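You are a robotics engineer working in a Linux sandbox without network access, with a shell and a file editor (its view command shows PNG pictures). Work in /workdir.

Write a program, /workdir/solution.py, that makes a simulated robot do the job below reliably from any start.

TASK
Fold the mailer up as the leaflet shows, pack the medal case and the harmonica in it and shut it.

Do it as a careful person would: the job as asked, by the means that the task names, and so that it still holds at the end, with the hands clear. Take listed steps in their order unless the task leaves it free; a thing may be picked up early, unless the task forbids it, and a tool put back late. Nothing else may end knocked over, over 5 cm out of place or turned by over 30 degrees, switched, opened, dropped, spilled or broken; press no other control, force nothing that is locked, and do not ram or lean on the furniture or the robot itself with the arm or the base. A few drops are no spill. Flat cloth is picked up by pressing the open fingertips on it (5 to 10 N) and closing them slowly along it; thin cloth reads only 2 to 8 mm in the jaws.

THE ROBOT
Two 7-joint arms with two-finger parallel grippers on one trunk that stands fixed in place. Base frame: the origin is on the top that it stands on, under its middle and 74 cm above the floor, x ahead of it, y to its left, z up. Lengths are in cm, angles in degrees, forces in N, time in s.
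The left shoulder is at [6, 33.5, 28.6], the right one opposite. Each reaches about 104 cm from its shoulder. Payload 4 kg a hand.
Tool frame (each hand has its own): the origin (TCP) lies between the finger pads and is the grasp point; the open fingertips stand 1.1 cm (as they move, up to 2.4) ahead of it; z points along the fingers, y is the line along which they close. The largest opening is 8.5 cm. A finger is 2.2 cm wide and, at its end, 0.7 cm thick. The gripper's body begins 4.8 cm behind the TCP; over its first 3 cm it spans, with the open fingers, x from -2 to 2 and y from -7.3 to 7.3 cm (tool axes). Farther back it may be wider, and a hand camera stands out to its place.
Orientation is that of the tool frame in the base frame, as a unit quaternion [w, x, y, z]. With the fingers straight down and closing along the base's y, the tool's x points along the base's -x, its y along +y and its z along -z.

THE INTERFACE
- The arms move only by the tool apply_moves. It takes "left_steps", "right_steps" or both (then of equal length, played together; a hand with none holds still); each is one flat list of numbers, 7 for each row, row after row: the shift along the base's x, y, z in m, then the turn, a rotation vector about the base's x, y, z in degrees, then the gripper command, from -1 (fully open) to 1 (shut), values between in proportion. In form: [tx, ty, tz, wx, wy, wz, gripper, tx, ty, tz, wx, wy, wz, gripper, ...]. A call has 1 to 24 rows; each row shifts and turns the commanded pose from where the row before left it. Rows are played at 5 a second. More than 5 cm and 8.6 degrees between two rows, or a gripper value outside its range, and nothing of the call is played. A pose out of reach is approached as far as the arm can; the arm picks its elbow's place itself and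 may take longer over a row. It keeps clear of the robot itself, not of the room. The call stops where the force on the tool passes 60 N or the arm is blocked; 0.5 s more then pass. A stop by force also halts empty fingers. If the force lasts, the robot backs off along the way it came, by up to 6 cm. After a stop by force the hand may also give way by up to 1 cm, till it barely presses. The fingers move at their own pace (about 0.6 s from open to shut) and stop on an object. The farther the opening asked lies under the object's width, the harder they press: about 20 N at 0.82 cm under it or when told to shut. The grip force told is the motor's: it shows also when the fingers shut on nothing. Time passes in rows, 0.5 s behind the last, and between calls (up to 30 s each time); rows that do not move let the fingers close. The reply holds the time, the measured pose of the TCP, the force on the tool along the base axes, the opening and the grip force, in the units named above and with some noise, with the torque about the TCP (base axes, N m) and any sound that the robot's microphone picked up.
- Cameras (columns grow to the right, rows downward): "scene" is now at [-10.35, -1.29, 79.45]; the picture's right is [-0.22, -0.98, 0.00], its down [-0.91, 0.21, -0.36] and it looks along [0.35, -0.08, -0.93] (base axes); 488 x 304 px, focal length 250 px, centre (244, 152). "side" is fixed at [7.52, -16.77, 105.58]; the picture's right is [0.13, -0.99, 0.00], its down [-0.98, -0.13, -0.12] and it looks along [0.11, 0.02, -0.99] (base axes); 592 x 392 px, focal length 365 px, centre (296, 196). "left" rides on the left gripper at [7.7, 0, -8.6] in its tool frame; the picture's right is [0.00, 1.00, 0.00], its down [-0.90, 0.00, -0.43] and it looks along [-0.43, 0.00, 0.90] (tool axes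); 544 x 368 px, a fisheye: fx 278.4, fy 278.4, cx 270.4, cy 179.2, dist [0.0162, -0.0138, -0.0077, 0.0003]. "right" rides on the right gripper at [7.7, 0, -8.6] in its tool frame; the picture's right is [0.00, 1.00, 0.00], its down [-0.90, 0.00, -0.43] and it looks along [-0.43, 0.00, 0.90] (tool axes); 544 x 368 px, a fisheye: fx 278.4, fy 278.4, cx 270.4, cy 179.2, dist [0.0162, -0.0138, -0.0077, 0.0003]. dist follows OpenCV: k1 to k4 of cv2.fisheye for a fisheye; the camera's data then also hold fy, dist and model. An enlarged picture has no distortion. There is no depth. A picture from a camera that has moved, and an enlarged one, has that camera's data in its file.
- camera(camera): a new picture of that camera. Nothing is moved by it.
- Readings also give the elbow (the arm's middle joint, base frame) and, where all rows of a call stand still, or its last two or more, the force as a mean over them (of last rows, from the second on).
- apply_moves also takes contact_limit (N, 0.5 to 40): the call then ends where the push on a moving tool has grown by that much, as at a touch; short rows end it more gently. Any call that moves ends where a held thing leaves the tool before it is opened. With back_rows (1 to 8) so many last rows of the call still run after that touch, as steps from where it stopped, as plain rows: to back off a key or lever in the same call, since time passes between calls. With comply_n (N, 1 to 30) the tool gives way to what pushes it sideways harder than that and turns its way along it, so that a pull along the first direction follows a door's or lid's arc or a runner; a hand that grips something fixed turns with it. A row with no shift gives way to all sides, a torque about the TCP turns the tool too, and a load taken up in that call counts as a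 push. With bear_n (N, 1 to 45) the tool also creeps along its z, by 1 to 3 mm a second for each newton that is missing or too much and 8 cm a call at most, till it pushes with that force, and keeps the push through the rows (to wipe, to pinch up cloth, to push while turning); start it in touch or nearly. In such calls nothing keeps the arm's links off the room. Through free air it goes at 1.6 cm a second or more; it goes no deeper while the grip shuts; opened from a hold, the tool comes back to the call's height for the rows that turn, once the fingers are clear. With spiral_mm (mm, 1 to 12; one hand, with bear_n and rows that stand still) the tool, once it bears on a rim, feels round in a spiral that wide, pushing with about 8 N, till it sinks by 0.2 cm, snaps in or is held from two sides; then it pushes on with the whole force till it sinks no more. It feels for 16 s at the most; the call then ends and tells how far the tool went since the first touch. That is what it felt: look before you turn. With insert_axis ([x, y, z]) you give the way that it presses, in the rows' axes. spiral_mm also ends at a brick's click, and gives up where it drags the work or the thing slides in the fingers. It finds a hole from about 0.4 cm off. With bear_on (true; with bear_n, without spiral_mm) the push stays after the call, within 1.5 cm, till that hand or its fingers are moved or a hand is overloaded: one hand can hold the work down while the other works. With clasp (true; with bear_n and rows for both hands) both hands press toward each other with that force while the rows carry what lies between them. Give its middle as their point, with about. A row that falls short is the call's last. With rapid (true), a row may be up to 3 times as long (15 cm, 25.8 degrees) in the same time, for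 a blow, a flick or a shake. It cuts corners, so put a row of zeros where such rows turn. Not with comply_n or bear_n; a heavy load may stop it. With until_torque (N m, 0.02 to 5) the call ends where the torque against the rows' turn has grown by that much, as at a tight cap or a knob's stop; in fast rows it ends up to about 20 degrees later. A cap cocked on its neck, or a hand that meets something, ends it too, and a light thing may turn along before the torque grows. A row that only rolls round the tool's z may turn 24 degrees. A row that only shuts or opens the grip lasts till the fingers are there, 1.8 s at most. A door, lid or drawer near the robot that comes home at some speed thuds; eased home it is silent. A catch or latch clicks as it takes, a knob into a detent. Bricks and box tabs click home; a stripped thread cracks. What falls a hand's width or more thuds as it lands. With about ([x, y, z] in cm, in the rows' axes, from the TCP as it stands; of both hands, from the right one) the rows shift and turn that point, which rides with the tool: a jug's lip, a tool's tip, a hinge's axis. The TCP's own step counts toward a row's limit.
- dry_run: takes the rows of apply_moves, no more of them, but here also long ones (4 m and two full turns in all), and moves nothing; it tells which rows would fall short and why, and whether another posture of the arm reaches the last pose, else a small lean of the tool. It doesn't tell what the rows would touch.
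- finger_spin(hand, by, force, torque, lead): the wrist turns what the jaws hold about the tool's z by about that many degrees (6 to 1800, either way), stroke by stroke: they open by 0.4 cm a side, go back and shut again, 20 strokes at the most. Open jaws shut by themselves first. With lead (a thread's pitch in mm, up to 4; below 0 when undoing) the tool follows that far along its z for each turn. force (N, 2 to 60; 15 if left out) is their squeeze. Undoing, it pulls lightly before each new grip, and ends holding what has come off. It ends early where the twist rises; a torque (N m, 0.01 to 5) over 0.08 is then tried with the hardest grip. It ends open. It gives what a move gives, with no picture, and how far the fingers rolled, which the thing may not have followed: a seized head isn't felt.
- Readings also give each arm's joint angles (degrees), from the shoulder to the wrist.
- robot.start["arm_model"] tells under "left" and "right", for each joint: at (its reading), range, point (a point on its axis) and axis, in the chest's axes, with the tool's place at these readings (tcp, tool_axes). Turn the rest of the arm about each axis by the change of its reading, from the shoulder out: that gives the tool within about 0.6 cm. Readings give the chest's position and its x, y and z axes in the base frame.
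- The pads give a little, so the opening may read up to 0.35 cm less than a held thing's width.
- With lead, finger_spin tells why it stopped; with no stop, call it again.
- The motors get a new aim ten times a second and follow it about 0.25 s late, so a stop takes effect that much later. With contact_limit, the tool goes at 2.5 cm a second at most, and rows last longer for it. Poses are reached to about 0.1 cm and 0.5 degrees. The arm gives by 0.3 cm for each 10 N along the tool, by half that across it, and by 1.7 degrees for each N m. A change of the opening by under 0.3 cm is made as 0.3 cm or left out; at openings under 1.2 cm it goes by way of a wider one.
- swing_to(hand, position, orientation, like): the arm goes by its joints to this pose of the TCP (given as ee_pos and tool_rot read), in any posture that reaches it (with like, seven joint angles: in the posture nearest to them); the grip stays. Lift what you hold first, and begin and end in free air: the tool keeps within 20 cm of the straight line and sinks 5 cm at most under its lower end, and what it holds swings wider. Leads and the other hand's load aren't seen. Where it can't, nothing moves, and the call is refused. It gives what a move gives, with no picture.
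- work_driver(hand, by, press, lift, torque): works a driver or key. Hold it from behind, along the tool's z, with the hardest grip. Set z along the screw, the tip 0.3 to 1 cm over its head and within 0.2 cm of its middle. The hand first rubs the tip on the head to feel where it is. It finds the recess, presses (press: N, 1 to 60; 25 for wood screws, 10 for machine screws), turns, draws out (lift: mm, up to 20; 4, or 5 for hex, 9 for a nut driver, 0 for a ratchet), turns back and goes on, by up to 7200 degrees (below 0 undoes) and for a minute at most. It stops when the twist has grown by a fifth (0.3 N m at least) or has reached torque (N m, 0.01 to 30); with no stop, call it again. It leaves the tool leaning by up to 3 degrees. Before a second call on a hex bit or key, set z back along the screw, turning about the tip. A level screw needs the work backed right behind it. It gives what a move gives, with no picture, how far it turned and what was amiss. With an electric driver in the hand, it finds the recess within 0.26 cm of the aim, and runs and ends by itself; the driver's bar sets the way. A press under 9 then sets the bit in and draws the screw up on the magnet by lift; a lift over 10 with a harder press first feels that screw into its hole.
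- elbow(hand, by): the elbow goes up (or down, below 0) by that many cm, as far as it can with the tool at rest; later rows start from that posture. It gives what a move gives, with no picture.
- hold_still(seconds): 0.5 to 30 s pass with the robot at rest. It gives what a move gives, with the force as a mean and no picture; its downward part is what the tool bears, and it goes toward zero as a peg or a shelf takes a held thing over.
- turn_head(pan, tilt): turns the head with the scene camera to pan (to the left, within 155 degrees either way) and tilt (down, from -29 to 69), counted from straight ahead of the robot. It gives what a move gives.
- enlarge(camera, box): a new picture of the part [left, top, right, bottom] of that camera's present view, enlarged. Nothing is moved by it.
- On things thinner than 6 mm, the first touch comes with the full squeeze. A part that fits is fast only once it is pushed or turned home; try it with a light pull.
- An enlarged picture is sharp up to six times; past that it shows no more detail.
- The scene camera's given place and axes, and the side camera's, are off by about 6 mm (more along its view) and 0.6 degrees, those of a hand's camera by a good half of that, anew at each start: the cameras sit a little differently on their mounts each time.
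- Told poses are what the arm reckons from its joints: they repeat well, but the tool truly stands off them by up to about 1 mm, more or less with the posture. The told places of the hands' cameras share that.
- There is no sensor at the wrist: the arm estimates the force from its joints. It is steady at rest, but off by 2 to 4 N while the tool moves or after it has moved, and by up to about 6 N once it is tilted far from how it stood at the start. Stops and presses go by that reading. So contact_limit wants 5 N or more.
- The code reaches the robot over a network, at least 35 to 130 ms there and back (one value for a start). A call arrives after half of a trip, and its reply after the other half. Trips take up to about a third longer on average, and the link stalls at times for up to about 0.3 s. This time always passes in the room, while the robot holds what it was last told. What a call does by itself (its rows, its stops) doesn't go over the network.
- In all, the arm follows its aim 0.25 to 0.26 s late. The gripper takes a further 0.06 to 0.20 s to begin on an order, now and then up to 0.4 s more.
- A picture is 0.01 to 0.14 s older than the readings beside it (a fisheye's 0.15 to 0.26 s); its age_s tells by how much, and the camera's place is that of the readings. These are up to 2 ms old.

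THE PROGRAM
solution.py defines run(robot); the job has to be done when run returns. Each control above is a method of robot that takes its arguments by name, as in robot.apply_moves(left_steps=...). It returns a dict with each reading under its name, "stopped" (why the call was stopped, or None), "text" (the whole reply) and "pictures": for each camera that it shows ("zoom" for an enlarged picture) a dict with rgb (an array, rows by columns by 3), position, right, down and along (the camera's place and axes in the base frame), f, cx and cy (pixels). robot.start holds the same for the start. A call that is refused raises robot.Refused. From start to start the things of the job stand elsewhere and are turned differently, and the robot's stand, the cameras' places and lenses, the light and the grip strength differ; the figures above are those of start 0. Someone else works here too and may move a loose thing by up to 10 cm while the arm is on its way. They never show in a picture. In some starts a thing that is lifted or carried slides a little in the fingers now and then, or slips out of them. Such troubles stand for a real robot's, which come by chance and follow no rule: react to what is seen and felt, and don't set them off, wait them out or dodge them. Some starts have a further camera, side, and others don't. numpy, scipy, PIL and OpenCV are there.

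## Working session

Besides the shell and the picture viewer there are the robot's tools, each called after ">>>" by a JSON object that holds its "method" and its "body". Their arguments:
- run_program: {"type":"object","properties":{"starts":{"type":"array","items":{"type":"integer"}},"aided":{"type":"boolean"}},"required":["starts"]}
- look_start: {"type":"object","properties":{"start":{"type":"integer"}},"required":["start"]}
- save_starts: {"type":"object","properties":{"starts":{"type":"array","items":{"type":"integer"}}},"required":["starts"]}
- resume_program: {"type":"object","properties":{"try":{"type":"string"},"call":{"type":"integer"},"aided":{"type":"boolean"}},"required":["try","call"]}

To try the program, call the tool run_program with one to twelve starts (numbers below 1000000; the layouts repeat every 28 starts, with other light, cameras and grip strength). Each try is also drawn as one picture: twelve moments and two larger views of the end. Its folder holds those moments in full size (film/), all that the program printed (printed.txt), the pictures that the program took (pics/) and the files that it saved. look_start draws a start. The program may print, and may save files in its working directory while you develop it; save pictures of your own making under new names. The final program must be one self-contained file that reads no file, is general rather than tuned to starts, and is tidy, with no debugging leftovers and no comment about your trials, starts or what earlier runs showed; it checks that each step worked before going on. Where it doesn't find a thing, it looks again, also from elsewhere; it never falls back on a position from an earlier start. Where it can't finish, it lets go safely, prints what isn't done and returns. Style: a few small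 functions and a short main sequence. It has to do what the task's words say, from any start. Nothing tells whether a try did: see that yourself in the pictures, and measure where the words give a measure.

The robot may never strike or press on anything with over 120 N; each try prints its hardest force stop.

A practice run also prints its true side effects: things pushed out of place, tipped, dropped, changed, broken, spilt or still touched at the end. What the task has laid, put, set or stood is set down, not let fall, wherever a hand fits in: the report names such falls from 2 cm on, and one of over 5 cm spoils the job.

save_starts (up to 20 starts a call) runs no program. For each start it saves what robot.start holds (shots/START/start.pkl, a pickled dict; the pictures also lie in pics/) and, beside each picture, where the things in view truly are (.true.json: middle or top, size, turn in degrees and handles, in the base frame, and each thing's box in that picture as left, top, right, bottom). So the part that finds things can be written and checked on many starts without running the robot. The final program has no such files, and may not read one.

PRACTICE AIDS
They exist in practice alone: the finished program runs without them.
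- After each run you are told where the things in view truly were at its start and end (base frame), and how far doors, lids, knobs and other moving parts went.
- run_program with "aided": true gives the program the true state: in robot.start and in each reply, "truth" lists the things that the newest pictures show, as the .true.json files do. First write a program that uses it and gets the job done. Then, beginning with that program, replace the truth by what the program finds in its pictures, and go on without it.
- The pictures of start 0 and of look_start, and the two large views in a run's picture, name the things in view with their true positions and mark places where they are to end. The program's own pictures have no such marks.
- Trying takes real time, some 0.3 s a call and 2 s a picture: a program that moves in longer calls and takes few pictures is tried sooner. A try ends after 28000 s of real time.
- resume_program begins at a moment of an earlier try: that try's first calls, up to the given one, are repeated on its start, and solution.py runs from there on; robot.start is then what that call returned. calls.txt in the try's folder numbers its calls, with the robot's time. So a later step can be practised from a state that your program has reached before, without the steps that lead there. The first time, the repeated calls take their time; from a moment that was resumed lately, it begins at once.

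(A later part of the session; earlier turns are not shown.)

```bash
cd /workdir; dev/sm 12 170 | grep -v "EYE!"
```

```text
== 117_start76
#38 t=79 l[12.5, -24.3, 9.8] F[-1, 1, -1] g5.4 j80,42,-3,80,0,52,-23 sw4 e12,5,60 left hand OOR: row 5 (row 5: the arm would meet the other arm; short by 0.9 cm and 2.0 d
  ! RETRY the way of the left hand is blocked
#40 t=81 l[12.6, -24.3, 11.2] F[0, 1, -3] g5.4 j80,41,-4,80,0,54,-23 sw4 e11,6,60 left hand OOR: row 2 (row 2: the arm would meet the robot's body; short by 3.0 cm and 5.
  ! RETRY the way of the left hand is blocked
#79 t135 SEES left False harm (26.0,42.0,0) err(1.50,0.00,1.0) z1.0 tilt0
CAL err(-0.03,-0.06,-0.3) 
#520 t1198 close_box D=92 TF=88
DONE 1198.0 cpu 151.2
== 117_start81
#66 t=117 l[14.9, 32.5, 7.2] F[1, -1, 1] g5.8 j53,45,16,131,3,56,-143 sw-10 e24,10,58 left hand OOR: row 18 (row 18: the arm would meet the robot's body; short by 1.2 cm 
  ! RETRY the way of the left hand is blocked
#69 t=124 l[14.9, 32.4, 7.2] F[0, 0, 1] g5.8 j52,45,15,131,4,56,-143 sw-9 e24,10,58 left hand OOR: row 11 (row 11: the arm would meet the robot's body; short by 1.4 cm an
  ! RETRY the way of the left hand is blocked
#72 t=131 l[14.9, 32.5, 7.2] F[-1, 0, 0] g5.8 j52,45,14,130,4,56,-142 sw-9 e25,10,58 left hand OOR: row 12 (row 12: the arm would meet the robot's body; short by 1.3 cm a
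Trouble: the way of the left hand is blocked ['run', 'do_job', 'g', 'packing_grip', 'pick_up', 'reach', 'tries']
== 117_start85
CAL err(-0.03,0.09,-0.2) 
#475 t1144 close_box D=92 TF=88
DONE 1144.3 cpu 147.0
== 117_start86
#1 t=2 l[54.2, -1.9, 39.1] F[3, 1, 1] g8.5 j36,49,0,13,0,118,144 sw6 e32,15,56 r[6.5, -80.0, 40.1] F[0, 0, -1] g8.5 j-86,22,5,60,-2,98,-89 sw-1 e6,-49,68 left hand OOR: r
CAL err(0.10,-0.09,0.1) 
  ! RETRY the lid cannot be lifted
CAL err(0.06,0.03,-0.3) 
#619 t1524 close_box D=92 TF=88 box=(22.0,-0.1,1.0,0) lF[4,1,2]g0.0
DONE 1523.6 cpu 225.5
== 117_start88
CAL err(-0.07,-0.12,0.1) 
#488 t1214 close_box D=92 TF=88 lF[2,-1,-3]g0.0
DONE 1214.3 cpu 149.2
== 117_start89
CAL err(-0.04,-0.15,0.1) 
#473 t1127 close_box D=92 TF=88
DONE 1126.8 cpu 148.0
== 117_start90
CAL err(-0.02,0.01,0.1) 
#483 t1194 close_box D=92 TF=88 box=(21.8,-0.1,0.0,0)
DONE 1194.5 cpu 154.3
== 117_start91
CAL err(0.07,0.01,-0.3) 
#499 t1146 close_box D=92 TF=88 meda=(21.9,-0.1,1.3,0.0,0) harm=(20.3,-0.1,3.2,91.0,0)
DONE 1145.7 cpu 157.0
== 117_start92
CAL err(0.03,-0.01,-0.0) 
#127 t=259 l[20.8, 7.4, 9.2] F[3, 1, -1] g8.5 j27,26,-44,130,32,35,88 sw19 e22,26,67 stopped in row 4 (right hand): FORCE at 60 N ; th
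  ! RETRY the way of the left hand is blocked
  ! reach again left ['bring_by_front_wall', 'let_go', 'rest']
#493 t1173 close_box D=92 TF=88
DONE 1172.6 cpu 152.4
== 117_start94
  ! dry right [ 0.9 23.9  1.9] would fall short: row 15, 16 (row 15: the arm would meet the robot's body; short by 0.3 cm and 0.0 degrees; no
  ! dry right [ 0.9 23.9  1.9] would fall short: row 17 (row 17: the arm would meet the robot's body; short by 3.1 cm and 0.0 degrees; no cle
  ! dry right [ 0.9 23.9  2. ] would fall short: row 16 (row 16: the arm would meet the robot's body; short by 4.1 cm and 0.0 degrees; no cle
  ! dry right [ 0.9 23.9  2. ] would fall short: row 17 (row 17: the arm would meet the robot's body; short by 4.2 cm and 0.0 degrees; no cle
  ! dry right [ 0.9 23.9  2. ] would fall short: row 15, 16 (row 15: the arm would meet the robot's body; short by 0.4 cm and 0.0 degrees; no
  ! dry right [ 0.9 23.9  2. ] would fall short: row 17 (row 17: the arm would meet the robot's body; short by 3.1 cm and 0.0 degrees; no cle
CAL err(0.01,-0.03,0.4) 
#512 t1216 close_box D=92 RWT=89 TF=88
DONE 1215.8 cpu 156.8
== 117_start95
  ! RETRY the medal case is not put aside
CAL err(0.08,0.19,0.1) 
  ! RETRY the lid cannot be lifted
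#240 t=556 l[19.5, -4.1, 0.1] F[-1, 1, 4] g8.7 j54,42,-22,117,34,27,58 sw16 e23,11,60 stopped in row 9 (left hand): FORCE at 60 N ; the
CAL err(0.04,0.25,-0.4) 
Trouble: the mailer is not seen ['run', 'do_job', 'g', 'close_box', 'box', 'box', 'tries']
== 117_start101
#27 t=71 r[13.1, -26.3, 9.0] F[2, 1, -1] g8.2 j-4,30,-41,140,13,46,110 sw21 e26,-35,65 right hand OOR: row 12 (row 12: the arm would meet the robot's body; short by 0.5 c
  ! RETRY the way of the right hand is blocked
CAL err(0.13,-0.09,0.4) 
#518 t1214 close_box D=92 TF=88
DONE 1213.9 cpu 155.8
```

```bash
cd /workdir; ls; ls dev; wc -l dev/*.py; ls runs | tail -20
```

```text
dev
dev_old1
dev_old2
pics
runs
shots
solution.py
start0
v
cam.py
chk
core.py
data.py
e1.py
e10.py
e11.py
e2.py
e3.py
e4.py
e5.py
e6.py
e7.py
e8.py
e9.py
ed.py
eye.py
eye0.py
fin.py
geo.py
h.py
ip.py
it.py
items.py
kin.py
lg
lid.py
ls
main.py
mk
model.py
mont
ortho.py
pk.py
r.py
see.py
sm
steps.py
sv.py
t.py
vt.py
x.py
xlib.py
xp.py
y.py
z.py
    11 dev/cam.py
   316 dev/core.py
     9 dev/data.py
    20 dev/e1.py
    45 dev/e10.py
    19 dev/e11.py
    20 dev/e2.py
    32 dev/e3.py
    47 dev/e4.py
    31 dev/e5.py
    18 dev/e6.py
    41 dev/e7.py
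    20 dev/e8.py
    36 dev/e9.py
     4 dev/ed.py
   131 dev/eye.py
    25 dev/eye0.py
    18 dev/fin.py
    48 dev/geo.py
    47 dev/h.py
    20 dev/ip.py
    11 dev/it.py
   137 dev/items.py
    28 dev/kin.py
    78 dev/lid.py
   176 dev/main.py
    53 dev/model.py
    17 dev/ortho.py
    21 dev/pk.py
    82 dev/r.py
   199 dev/see.py
   281 dev/steps.py
    15 dev/sv.py
    21 dev/t.py
    27 dev/vt.py
     0 dev/x.py
    92 dev/xlib.py
     1 dev/xp.py
    17 dev/y.py
    11 dev/z.py
  2225 total
112_start75
112_start76
112_start81
112_start83
113_start70
114_start70
115_start70
116_start70
117_start101
117_start76
117_start81
117_start85
117_start86
117_start88
117_start89
117_start90
117_start91
117_start92
117_start94
117_start95
```

```bash
cd /workdir; cat dev/core.py
```

```text
import itertools

import cv2
import numpy as np
from scipy import ndimage
from scipy.spatial.distance import cdist
from scipy.spatial.transform import Rotation

SIDE = {"left": 1, "right": -1}
OTHER = {"left": "right", "right": "left"}
UP = np.array([0.0, 0.0, 1.0])
OPEN, OVER_LID = 8.5, 26
ASIDE_POSTURE = [-73, 8, 5, 99, 0, 73, 98]
HALF_U, WALL, LID, TUCK, LONG, CARD = 5.65, 6.27, 10.96, 5.66, 22.9, 0.3
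SIZE = {"medal case": (8.8, 5.2, 1.9), "harmonica": (10.2, 2.7, 1.9)}


class Trouble(Exception):
    pass


def tries(failure, count=3):
    """For a loop that breaks off once its step has worked."""
    yield from range(count)
    raise Trouble(failure)


def vec(*a):
    return np.array(a, float)


def turned_by(*degrees):
    return cv2.Rodrigues(np.radians(vec(*degrees)))[0]


def spin(deg):
    return turned_by(0, 0, deg)


def polar(r, deg):
    return r * np.cos(np.radians(deg)), r * np.sin(np.radians(deg))


def wrap(deg):
    return (deg + 180) % 360 - 180


def azimuth(way):
    return np.degrees(np.arctan2(way[1], way[0]))


def aim(camera, lean_x=0.0, lean_y=0.0):
    """Fingers down, the camera toward that azimuth, the wrist leaning toward x and y."""
    return turned_by(-lean_y, lean_x, 0) @ spin(camera) * (1, -1, -1)


def tips_ahead(gap):
    return 2.4 - 5.715 * (1 - np.sqrt(1 - ((max(gap, 0) / 2 - 0.62) / 5.715) ** 2))


def shoulder(hand):
    return vec(6, 33.5 * SIDE[hand], 28.6)


def bearing(hand, tip):
    return azimuth(tip - shoulder(hand))


def roll(hand, pose):
    """The camera's azimuth, counted from straight away from the shoulder; the wrist's range ends near 180."""
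    tip, rot, _ = pose
    return wrap(azimuth((rot[0, 0] - rot[1, 1], rot[1, 0] + rot[0, 1])) - bearing(hand, tip))


def stretch(hand, tip, rot):
    return np.linalg.norm(tip - 33.0 * rot[:, 2] - shoulder(hand))


def easy(hand, tip, rot):
    """Whether the elbow need neither fold too tightly nor pass over the shoulder."""
    return stretch(hand, tip, rot) > 26.5 and stretch(hand, tip - 42 * UP, rot) > 37


def unfolded(hand, pose, yaw=0.0, least=0):
    """The pose, tipped toward that azimuth just so far that the arm takes it easily."""
    tip, rot, gap = pose
    axis = np.cross(spin(yaw)[:, 0], rot[:, 2])
    for deg in range(least, 40):
        tipped = turned_by(*deg * axis / np.linalg.norm(axis)) @ rot
        if easy(hand, tip, tipped):
            break
    return tip + UP * 1.1 * abs(tipped[2, 0]), tipped, gap


def raised(pose, by):
    return pose[0] + by * UP, *pose[1:]


class Frame:
    """A place on the table; side -1 mirrors it, so that one path serves both hands."""

    def __init__(self, x, y, yaw, side=1):
        self.x, self.y, self.yaw, self.side = float(x), float(y), float(yaw), side

    def of(self, hand):
        return Frame(self.x, self.y, self.yaw, SIDE[hand])

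    def at(self, u, v, z=0.0):
        return vec(self.x, self.y, 0) + spin(self.yaw) @ vec(u, v * self.side, z)

    def beyond(self, u, v, turn=0.0):
        return Frame(*self.at(u, v)[:2], wrap(self.yaw + turn * self.side), self.side)

    def pose(self, u, v, z, camera, lean_u=0.0, lean_v=0.0, gap=0.0):
        return self.at(u, v, z), spin(self.yaw) @ aim(camera * self.side, lean_u, lean_v * self.side), gap

    def near(self, other, cm, deg=180):
        return np.hypot(self.x - other.x, self.y - other.y) < cm and abs(wrap(self.yaw - other.yaw)) <= deg


def aside(hand, camera=-20, x=14):
    return Frame(0, 0, 0).of(hand).pose(x, 68, 22, camera)


def chain(a, b, radius, count=9):
    """Balls in a row, each as its middle and its radius."""
    return [(*middle, radius) for middle in np.linspace(a, b, count)]


def trunk_balls():
    balls = chain((0, 0, 0), (0, 0, 11), 5.2) + chain((-4, 0, 12), (-4, 0, 60), 3.5, 16)
    for hand in SIDE:
        balls += chain(shoulder(hand) * (1, 1, 0), shoulder(hand), 4.8) + [(*shoulder(hand), 8.5)]
    return balls


def hand_balls(pose, laden=False):
    """Balls that cover the hand and what it carries; the first is the wrist."""
    tip, rot, gap = pose
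    pairs = [(0, gap / 2 + 0.3, 2.2, 1.2), (0, gap / 2 + 1.5, 5, 1.8), (0, 5.2, 8.7, 2.1), (5, 2.5, 19, 2.4)]
    singles = [(0, 0, 33, 4.6), (0, 0, 25, 4.6), (0, 0, 17, 4.3), (0, 0, 10, 3.8), (7.5, 0, 12.4, 2.6), (-3.2, 0, 12.4, 2.6)]
    balls = np.array(singles + pairs + [(x, -y, back, r) for x, y, back, r in pairs] + chain((-4, 0, 0.5), (4, 0, 0.5), 1.9, 3 * laden))
    return np.column_stack([tip + balls[:, :3] * (1, 1, -1) @ rot.T, balls[:, 3]])


def clearance(hand, pose, obstacles, laden=False):
    """How far the hand and the forearm stay from the table and from these balls."""
    balls = hand_balls(pose, laden)
    wrist = balls[0, :3] + 15 * UP
    balls = np.vstack([balls, chain(wrist, 0.4 * wrist + 0.6 * (shoulder(hand) + 15 * UP), 5, 4)])
    gaps = cdist(balls[:, :3], obstacles[:, :3]) - balls[:, 3:] - obstacles[:, 3]
    return min(gaps.min(), (balls[:, 2] - balls[:, 3])[balls[:, 3] > 2].min())


def corner(hand, pose):
    """The pose as seven numbers that can be blended: place, roll, lean toward x and y, and opening."""
    back = -pose[1][:, 2]
    lean = polar(np.degrees(np.arccos(min(back[2], 1))), azimuth(back))
    return vec(*pose[0], roll(hand, pose), *lean, pose[2])


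def way_through(hand, *corners):
    """Short steps through free air, each tipped away from the shoulder where it must be."""
    poses = []
    for a, b in zip(corners, corners[1:]):
        count = int(max(np.linalg.norm((b - a)[:3]) / 4, np.linalg.norm((b - a)[3:6]) / 7.5)) + 1
        poses += [(c[:3], aim(bearing(hand, c[:3]) + c[3], c[4], c[5]), c[6]) for c in np.linspace(a, b, count + 1)[1:]]
    return [p if easy(hand, *p[:2]) else unfolded(hand, p, bearing(hand, p[0])) for p in poses]


def route(hand, start, goal, height, slant, bend):
    """Legs that lead up to that height (along the fingers, with slant), round the arm's base and the post, and down."""
    first, last = (corner(hand, (tip + max(height - tip[2], 0) * (-rot[:, 2] if slant else UP), rot, gap)) for tip, rot, gap in (start, goal))
    low, high = sorted((float(first[1]), float(last[1])))
    bends = [(bend[0], bend[1] * SIDE[hand])] * (low < 36 * SIDE[hand] < high) + [(min(bend[0], 23), 0)] * (low < -8 and high > 8)
    bends = sorted(bends, key=lambda place: abs(place[1] - first[1])) or [(first + last)[:2] / 2]
    rolls = np.linspace(first[3], last[3], len(bends) + 2)[1:]
    middles = [vec(*place, height if len(bends) > 1 else min(first[2], last[2]), turn, 0, 0, last[6]) for place, turn in zip(bends, rolls)]
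    legs = [way_through(hand, corner(hand, start), first, middles[0])] + [way_through(hand, a, b) for a, b in zip(middles, middles[1:])]
    return legs + [way_through(hand, middles[-1], last, corner(hand, goal))[:-1] + [goal]]


class Arms:
    """Moves the hands along lists of poses: (middle of the fingertips, orientation, opening)."""

    def __init__(self, robot):
        self.robot, self.now = robot, robot.start
        self.gap = {h: robot.start[h + "_finger_gap"] for h in SIDE}
        self.sent, self.heard = {}, ""
        self.scenery, self.room = [], 30

    def call(self, name, **args):
        reply = getattr(self.robot, name)(**args)
        if "left_ee_pos" in reply:
            self.now = reply
        self.heard += reply["text"]
        return reply

    def tcp(self, hand):
        w, x, y, z = self.now[hand + "_tool_rot"]
        return vec(*self.now[hand + "_ee_pos"]), Rotation.from_quat([x, y, z, w]).as_matrix()

    def pose(self, hand, shift=(0, 0, 0), gap=None):
        place, rot = self.tcp(hand)
        gap = self.gap[hand] if gap is None else gap
        return place + tips_ahead(gap) * rot[:, 2] + shift, rot, gap

    def opening(self, hand):
        return self.now[hand + "_finger_gap"]

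    def laden(self, hand):
        return self.opening(hand) > max(1.8, self.gap[hand] + 0.6)

    def balls(self, hand):
        own, elbow = hand_balls(self.pose(hand, gap=self.opening(hand))), self.now[hand + "_elbow"]
        return [*own, *chain(own[0, :3], elbow, 5), *chain(elbow, shoulder(hand), 6)]

    def obstacles(self, hand):
        return np.array(trunk_balls() + self.balls(OTHER[hand]) + self.scenery)

    def rows(self, paths, step, turn, go_on):
        last = {h: self.sent[h] if go_on and h in self.sent else self.tcp(h) for h in paths}
        gaps, rows = dict(self.gap), {h: [] for h in paths}
        for poses in zip(*paths.values()):
            legs = {}
            for hand, (tip, rot, gap) in zip(paths, poses):
                place = tip - tips_ahead(gap) * rot[:, 2]
                legs[hand] = (place - last[hand][0], Rotation.from_matrix(rot @ last[hand][1].T).as_rotvec(degrees=True), gap)
                last[hand] = place, rot
            n = int(max(max(np.linalg.norm(d) / step, np.linalg.norm(w) / turn) for d, w, _ in legs.values())) + 1
            for hand, (d, w, gap) in legs.items():
                grips = np.clip(1 - 2 * np.linspace(gaps[hand], gap, n + 1)[1:] / OPEN, -1, 1)
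                rows[hand] += [[*d / n / 100, *w / n, g] for g in grips]
                gaps[hand] = gap
        return rows, last

    def move(self, paths, step=3.5, turn=8.0, go_on=False, **options):
        """True if the whole way was gone. With go_on it starts from the last aim, not from where the hand was pushed."""
        rows, last = self.rows(paths, step, turn, go_on)
        self.sent = {}
        for first in range(0, len(next(iter(rows.values()))), 24):
            part = {h: r[first:first + 24] for h, r in rows.items()}
            reply = self.call("apply_moves", **{h + "_steps": np.ravel(r).tolist() for h, r in part.items()}, **options)
            self.gap.update({h: OPEN * (1 - r[-1][6]) / 2 for h, r in part.items()})
            if reply["stopped"] or "out of reach" in reply["text"]:
                return False
        if "bear_n" not in options:
            self.sent = last
        return True

    def go(self, hand, *poses, **options):
        return self.move({hand: poses}, **options)

    def insist(self, hand, *poses, go_on=True, **options):
        """Go on where card that slides between the pads is taken for a lost thing."""
        for _ in range(5):
            done = self.go(hand, *poses, go_on=go_on, **options)
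            if "left the tool" not in str(self.now["stopped"]):
                break
        return done

    def wait(self, seconds):
        self.call("hold_still", seconds=seconds)

    def press(self, hand, force):
        self.go(hand, *[self.pose(hand)] * 6, bear_n=force, bear_on=True)

    def glide(self, hand, *poses):
        way = way_through(hand, *[corner(hand, p) for p in (self.pose(hand), *poses)])
        return self.go(hand, *way[:-1], poses[-1], step=4.8, turn=8.5)

    def best_route(self, hand, pose, height):
        """The least crowded of the routes that cross at that height or higher."""
        obstacles, laden, best = self.obstacles(hand), self.laden(hand), (np.inf, None)
        bends = (min(24, self.room - 3) if laden else 24, 38), (29, 38), (25, 25)
        for rank, (higher, slant, bend) in enumerate(itertools.product((0, 6, 13), (False, True), bends)):
            if rank / 10 < best[0]:
                legs = route(hand, self.pose(hand), pose, height + higher, slant, bend)
                cost = rank / 10 + sum(max(0, 2 - clearance(hand, p, obstacles, laden)) ** 2 for leg in legs for p in leg)
                best = min(best, (cost, legs), key=lambda choice: choice[0])
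        return best[1]

    def can_reach(self, hand, pose):
        way = [p for leg in self.best_route(hand, raised(pose, 4), 9) for p in leg]
        rows, _ = self.rows({hand: way[::-len(way) // 22][::-1] + [pose]}, 400, 720, False)
        return "would fall short: row" not in self.call("dry_run", **{hand + "_steps": np.ravel(rows[hand]).tolist()})["text"]

    def reach(self, hand, pose, height):
        """Go to the pose through free air, higher up if that fails; False if the hand has lost its load."""
        laden = self.laden(hand)
        for attempt in tries(f"the way of the {hand} hand is blocked"):
            legs = self.best_route(hand, pose, height + 7 * attempt)
            for leg in legs:
                if not self.go(hand, *leg, step=4.8, turn=8.5) or leg is legs[-1]:
                    break
                self.call("elbow", hand=hand, by=40)
            if laden:
                self.wait(0.5)
            if laden > self.laden(hand) or np.linalg.norm(self.pose(hand)[0] - pose[0]) < 1.2:
                return laden <= self.laden(hand)

    def swing_aside(self, hand):
        tip, rot, _ = raised(aside(hand), 16)
        x, y, z, w = Rotation.from_matrix(rot).as_quat()
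        self.call("swing_to", hand=hand, position=tip.tolist(), orientation=[w, x, y, z], like=ASIDE_POSTURE)
        self.sent = {}

    def lift(self, hand, by=1.5):
        self.insist(hand, self.pose(hand, by * UP), go_on=False)

    def rest(self, hand, height=12):
        self.reach(hand, (*aside(hand)[:2], self.gap[hand]), height)

    def hold(self, hand, pose, height, force=30):
        self.reach(hand, raised(pose, 0.5), height)
        self.press(hand, force)
```

```bash
cd /workdir; cat dev/model.py dev/see.py
```

```text
def mirrored(half):
    return [*half, *[(u, -v) for u, v in half[::-1]]]


def blank():
    """Each panel's parent, crease (a point on it and the way that the panel lies from it) and outline, all laid flat."""
    panels = {
        "floor": (None, (0, 0), (1, 0), mirrored([(-5.65, 9.33), (5.65, 9.33)])),
        "front": ("floor", (-5.65, 0), (-1, 0), mirrored([(-5.65, 9), (-11.92, 9)])),
        "back": ("floor", (5.65, 0), (1, 0), mirrored([(5.65, 9), (11.93, 9)])),
        "lid": ("back", (11.93, 0), (1, 0), mirrored([(11.93, 8.3), (22.89, 8.3)])),
        "tuck": ("lid", (22.89, 0), (1, 0), mirrored([(22.89, 7.7), (26.8, 7.5), (27.95, 6.95), (28.5, 5.7)])),
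    }
    ear = [(6, 9), (6, 14.1), (10.2, 14.1), (11.6, 11.7), (11.6, 9)]
    sides = {
        "front ear": ("front", 9, [(-u, v) for u, v in ear]),
        "back ear": ("back", 9, ear),
        "outer": ("floor", 9.33, [(-5.65, 9.33), (-5.65, 15.63), (5.65, 15.63), (5.65, 9.33)]),
        "top": ("outer", 15.63, [(-5.5, 15.63), (-5.5, 16.31), (5.5, 16.31), (5.5, 15.63)]),
        "inner": ("top", 16.31, [(-5.35, 16.31), (-4.95, 22.3), (4.95, 22.3), (5.35, 16.31)]),
        "wing": ("lid", 8.2, [(12, 8.2), (12.7, 10.1), (14.2, 11.8), (16.8, 13.45), (20.2, 13.45), (22.1, 8.2)]),
    }
    for side, sign in SIDE.items():
        for name, (parent, crease, outline) in sides.items():
            parent = parent if parent in panels else f"{side} {parent}"
            panels[f"{side} {name}"] = parent, (0, sign * crease), (0, sign), [(u, sign * v) for u, v in outline]
    return panels


PANELS = blank()
RIMS = {"front": [1], "tuck": [3], **{f"{side} {end} ear": [2, 3] for side in SIDE for end in ("front", "back")}}


def folded(box, angles):
    """The corners and the normal of every panel in the base frame, with the creases at these angles."""
    placed, panels = {None: (spin(box.yaw), box.at(0, 0, CARD / 2))}, {}
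    for name, (parent, point, way, outline) in PANELS.items():
        turn = turned_by(*angles.get(name, 0) * vec(way[1], -way[0], 0))
        rot, place = placed[parent]
        rot, place = placed[name] = rot @ turn, place + rot @ (vec(*point, 0) - turn @ vec(*point, 0))
        panels[name] = np.array(outline) @ rot[:, :2].T + place, rot[:, 2]
    return panels


def mailer_balls(state):
    """Small balls along the edges of the mailer's panels and across them."""
    balls = []
    for corners, _ in folded(frame_of(state), state).values():
        if corners[:, 2].max() > 1:
            balls += [ball for a, b in itertools.combinations(corners, 2) for ball in chain(a, b, 0.3, int(np.linalg.norm(a - b) / 2.5) + 2)]
    return balls


AXES = "right", "down", "along"


def project(picture, points):
    """The columns and rows of these points in a plain or a fisheye picture."""
    x, y, z = ((points - picture["position"]) @ picture[axis] for axis in AXES)
    aslant = np.hypot(x, y) + 1e-9
    angle = np.minimum(np.arctan2(aslant, z), 1.5)
    if picture.get("model") == "fisheye":
        spread = angle * np.polyval([*picture["dist"][::-1], 1], angle ** 2) / aslant
    else:
        spread = np.tan(angle) / aslant
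    columns = picture["cx"] - 0.5 + picture["f"] * spread * x
    rows = picture["cy"] - 0.5 + picture.get("fy", picture["f"]) * spread * y
    return columns.astype(np.float32), rows.astype(np.float32)


def shadow(camera, points):
    """Where the camera sees these points against the table."""
    return camera[:2] + (points[:, :2] - camera[:2]) / np.maximum(1 - points[:, 2:] / camera[2], 0.3)


def ramp(value, low, high):
    return np.clip((value - low) / (high - low), 0, 1).astype(np.float32)


class Plan:
    """A picture redrawn as it falls on the table's plane, with its colours told against the table's own."""

    def __init__(self, picture, xs, ys, cell):
        self.camera, self.corner, self.cell = picture["position"], vec(xs[0], ys[0]), cell
        self.x, self.y = np.meshgrid(np.arange(*xs, cell), np.arange(*ys, cell), indexing="ij")
        points = np.dstack([self.x, self.y, 0 * self.x])
        rgb = cv2.remap(picture["rgb"], *project(picture, points), cv2.INTER_LINEAR)
        rays = (points - self.camera) / np.linalg.norm(points - self.camera, axis=2, keepdims=True)
        self.hidden = np.zeros(self.x.shape, bool)
        for *middle, radius in picture["robot"]:
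            way = middle - self.camera
            if way @ way > (radius + 3.5) ** 2:
                self.hidden |= rays @ way > np.sqrt(way @ way - (radius + 0.6) ** 2)
        self.seen = rgb.any(axis=2) & ~self.hidden
        r, g, b = np.log(rgb + 4.0).transpose(2, 0, 1)
        self.grain = self.blur(abs(g - self.blur(g, 2.5)), 2.5)
        tone, lit = np.dstack([r - g, b - g, g]), self.seen & (g > 4) & (self.x < 36)
        lit[0, 0] = True
        smooth = tone[lit & (self.grain <= np.median(self.grain[lit]))]
        table = np.percentile(smooth, 15, axis=0, method="lower")
        for _ in range(3):
            table = np.percentile(smooth[abs(smooth[:, 1] - table[1]) < 0.04], 50, axis=0, method="lower")
        tone[(rgb[..., 0] > 250) & (table[2] > np.log(215))] = table
        self.red, self.blue, self.light = (tone - table).transpose(2, 0, 1)

    def blur(self, values, width):
        return cv2.blur(values * 1.0, [int(width / self.cell) | 1] * 2)

    def tidy(self, values, how, width=1.0):
        return cv2.morphologyEx(values, how, np.ones([int(width / self.cell) | 1] * 2))

    def table(self):
        """The smooth stretches of the table's colour that reach to the robot's foot."""
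        plain = self.seen & (self.grain < 0.035) & (np.hypot(self.blur(self.red, 1.5), self.blur(self.blue, 1.5)) < 0.035)
        parts, _ = ndimage.label(self.tidy(plain * 1.0, cv2.MORPH_OPEN, 2))
        return (parts > 0) & np.isin(parts, parts[(abs(self.x - 7) < 11) & (abs(self.y) < 40)])

    def card(self):
        """The votes for blue faces and for cut edges, which show as thin lines; what the faces enclose counts as hidden."""
        blueness = self.blue - self.red
        amount, sure = np.exp(self.light) * (np.exp(self.blue) - np.exp(self.red)), blueness > 0.6
        share = ramp(amount * self.blur(sure, 1) / (self.blur(amount * sure, 1) + 1e-6), 0.1, 0.9)
        lines, solid = self.tidy(blueness, cv2.MORPH_BLACKHAT), self.tidy(sure * 1.0, cv2.MORPH_CLOSE) > 0
        self.seen &= solid | ~ndimage.binary_fill_holes(solid | self.hidden)
        faces = self.votes(np.maximum(share, self.blur(sure, 1) > 0.99))
        return np.dstack([faces, self.seen * (2 * ramp(lines, 0.1, 0.5) - 0.2)]).astype(np.float32)

    def item(self, name, by_edges):
        """The votes for the case's dark red or the harmonica's wood and metal; or, as metal may mirror the table, for what lies between edges."""
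        reddish, warm = ramp(self.red, 0.08, 0.3), ramp(self.blue, -0.03, -0.15)
        if by_edges:
            slope = np.hypot(*np.gradient(self.blur(self.light, 0.3), self.cell))
            clear = self.blur((self.blue - self.red > 0.5) | ~self.seen, 1) == 0
            share = self.tidy(ramp(slope, 0.4, 0.8) * clear, cv2.MORPH_CLOSE, SIZE[name][1] + 0.7)
        elif name == "medal case":
            share = reddish * (1 - warm) * ramp(self.red, 0.85, 0.65)
        else:
            metal = np.maximum(ramp(self.blue, 0.03, 0.1), ramp(self.light, -0.9, -1.2)) * ramp(self.blue - self.red, 0.6, 0.4) * (1 - reddish)
            share = np.maximum(self.tidy(metal, cv2.MORPH_OPEN), reddish * warm * ramp(self.light, -0.2, -0.4))
        return self.votes(self.tidy(share, cv2.MORPH_CLOSE))[..., None] * (0.6 if by_edges else 1)

    def votes(self, share):
        """1 for, -1 against, and next to nothing where the place is hidden."""
        return np.where(self.seen, 2 * share - 1, -0.02).astype(np.float32)

    def paint(self, shapes):
        """A mask of these convex shapes, where the camera sees them."""
        mask = np.zeros(self.x.shape, np.uint8)
        for corners in shapes:
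            sixteenths = np.round(16 * (shadow(self.camera, corners) - self.corner)[:, ::-1] / self.cell).astype(np.int32)
            cv2.fillConvexPoly(mask, cv2.convexHull(sixteenths), 250, cv2.LINE_AA, 4)
        return cv2.erode(mask, None) / np.float32(250)


def frame_of(state):
    return Frame(state["x"], state["y"], wrap(state["yaw"]))


def mailer_mask(plan, state):
    """Where the mailer's blue faces should be seen, and where the cut edges of what stands up."""
    box, faces, rims = frame_of(state), [], []
    for name, (corners, normal) in folded(box, state).items():
        corners = box.at(0, 0) + (corners - box.at(0, 0)) * state["size"]
        half = normal * np.sign(normal @ (plan.camera - corners[0])) * CARD / 2
        faces.append(corners + half)
        if name in RIMS and abs(normal[2]) < 0.7 and state.get(name.split()[0] + " outer", 0) < 45 and state.get("lid", 0) < 45:
            rims += [np.vstack([corners[i:i + 2] + 1.3 * half, corners[i:i + 2] - 1.3 * half]) for i in RIMS[name]]
    return np.dstack([plan.paint(faces), plan.paint(rims)])


def search(plan, votes, mask_of, state, yaws):
    """The best of all places in the plan at these turns, with its score."""
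    best = -np.inf, state
    for yaw in yaws:
        mask = mask_of(plan, {**state, "yaw": yaw})
        left, top, width, height = cv2.boundingRect(mask.any(axis=2).astype(np.uint8))
        room = cv2.copyMakeBorder(votes, *[20] * 4, cv2.BORDER_CONSTANT, value=0)
        _, score, _, (column, row) = cv2.minMaxLoc(cv2.matchTemplate(room, mask[top:top + height, left:left + width], cv2.TM_CCORR))
        if score > best[0]:
            best = score, {**state, "x": state["x"] + (row - 20 - top) * plan.cell, "y": state["y"] + (column - 20 - left) * plan.cell, "yaw": yaw}
    return best


def climb(score, state, moves):
    """Try one change after the other, in ever smaller steps, while the score grows."""
    best = score(state)
    for size in (1, 0.5, 0.25, 0.12, 0.06):
        for _ in range(8):
            before = best
            for move, sign in itertools.product(moves, (1, -1)):
                trial = {**state, **{name: state[name] + sign * size * by for name, by in move.items()}}
                if (value := score(trial)) > best:
                    best, state = value, trial
            if best == before:
                break
    return state


def window(camera, state, margin, creases=()):
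    """The bounds in x and in y within which the camera sees the mailer, whatever the angles of these creases."""
    states = [state] + [{**state, name: angle} for name in creases for angle in np.linspace(*creases[name], 3)]
    spots = shadow(camera, np.vstack([corners for s in states for corners, _ in folded(frame_of(s), s).values()]))
    return np.column_stack([spots.min(axis=0) - margin, spots.max(axis=0) + margin])


def fit_mailer(picture, state, spread, creases=(), size=False):
    """The mailer's place, and each crease's angle within its range, that explain the picture best; and how well they do."""
    rough = Plan(picture, *window(picture["position"], state, 22), 0.5)
    for turns in np.arange(-spread, spread + 1, 3), (-3, -1.5, 0, 1.5, 3):
        _, state = search(rough, rough.card() * np.float32((1, 0)), mailer_mask, state, np.add(turns, state["yaw"]))
    plan = Plan(picture, *window(picture["position"], state, 4, creases), 0.1)
    votes, moves = plan.card(), [{"x": 0.6}, {"y": 0.6}, {"yaw": 2}] + [{"size": 0.01}] * size
    tied = [{"x": 0.6, "front": -5.5, "back": 1.6}, {"back": 3, "lid": -4.2}]

    def score(trial):
        return np.vdot(votes, mailer_mask(plan, trial))

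    for _ in range(2):
        state = climb(score, state, moves)
        for name in creases:
            state = max(({**state, name: angle} for angle in np.arange(*creases[name], 3)), key=score)
    state = climb(score, state, moves + [{name: 3} for name in creases] + [move for move in tied if {*move} <= {*creases, "x"}])
    mask = mailer_mask(plan, state)[..., 0] * plan.seen
    return state, np.vdot(votes[..., 0], mask) / (mask.sum() + 1)


def item_mask(plan, state):
    """The item's outline counts for it, and a band round it against it."""
    def block(margin):
        length, width, height = SIZE[state["name"]]
        corners = itertools.product((-length / 2 - margin, length / 2 + margin), (-width / 2 - margin, width / 2 + margin), (0.2, height - 0.2))
        return plan.paint([np.array([frame_of(state).at(u, v, z + state["z"]) for u, v, z in corners])])

    inside, band = block(-0.1), block(1.6) - block(-0.1)
    return (inside / (inside.sum() + 1) - band / (band.sum() + 1))[..., None] / 2


def fit_item(picture, name, xs, ys, z=0.0, by_edges=False):
    """The best place for the item within these bounds, and a score that is 1 for a plain sight of it."""
    rough, state = Plan(picture, xs, ys, 0.4), {"name": name, "x": np.mean(xs), "y": np.mean(ys), "z": z}
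    _, state = search(rough, rough.item(name, by_edges), item_mask, state, range(0, 180, 10))
    plan = Plan(picture, state["x"] + vec(-14, 14), state["y"] + vec(-14, 14), 0.12)
    votes = plan.item(name, by_edges)

    def score(trial):
        return np.vdot(votes, item_mask(plan, trial))

    state = climb(score, state, [{"x": 1}, {"y": 1}, {"yaw": 8}])
    mask = item_mask(plan, state)
    return frame_of(state), 2 * min(np.vdot(votes, mask.clip(0, 1)), np.vdot(votes, mask.clip(-1, 0)))
```

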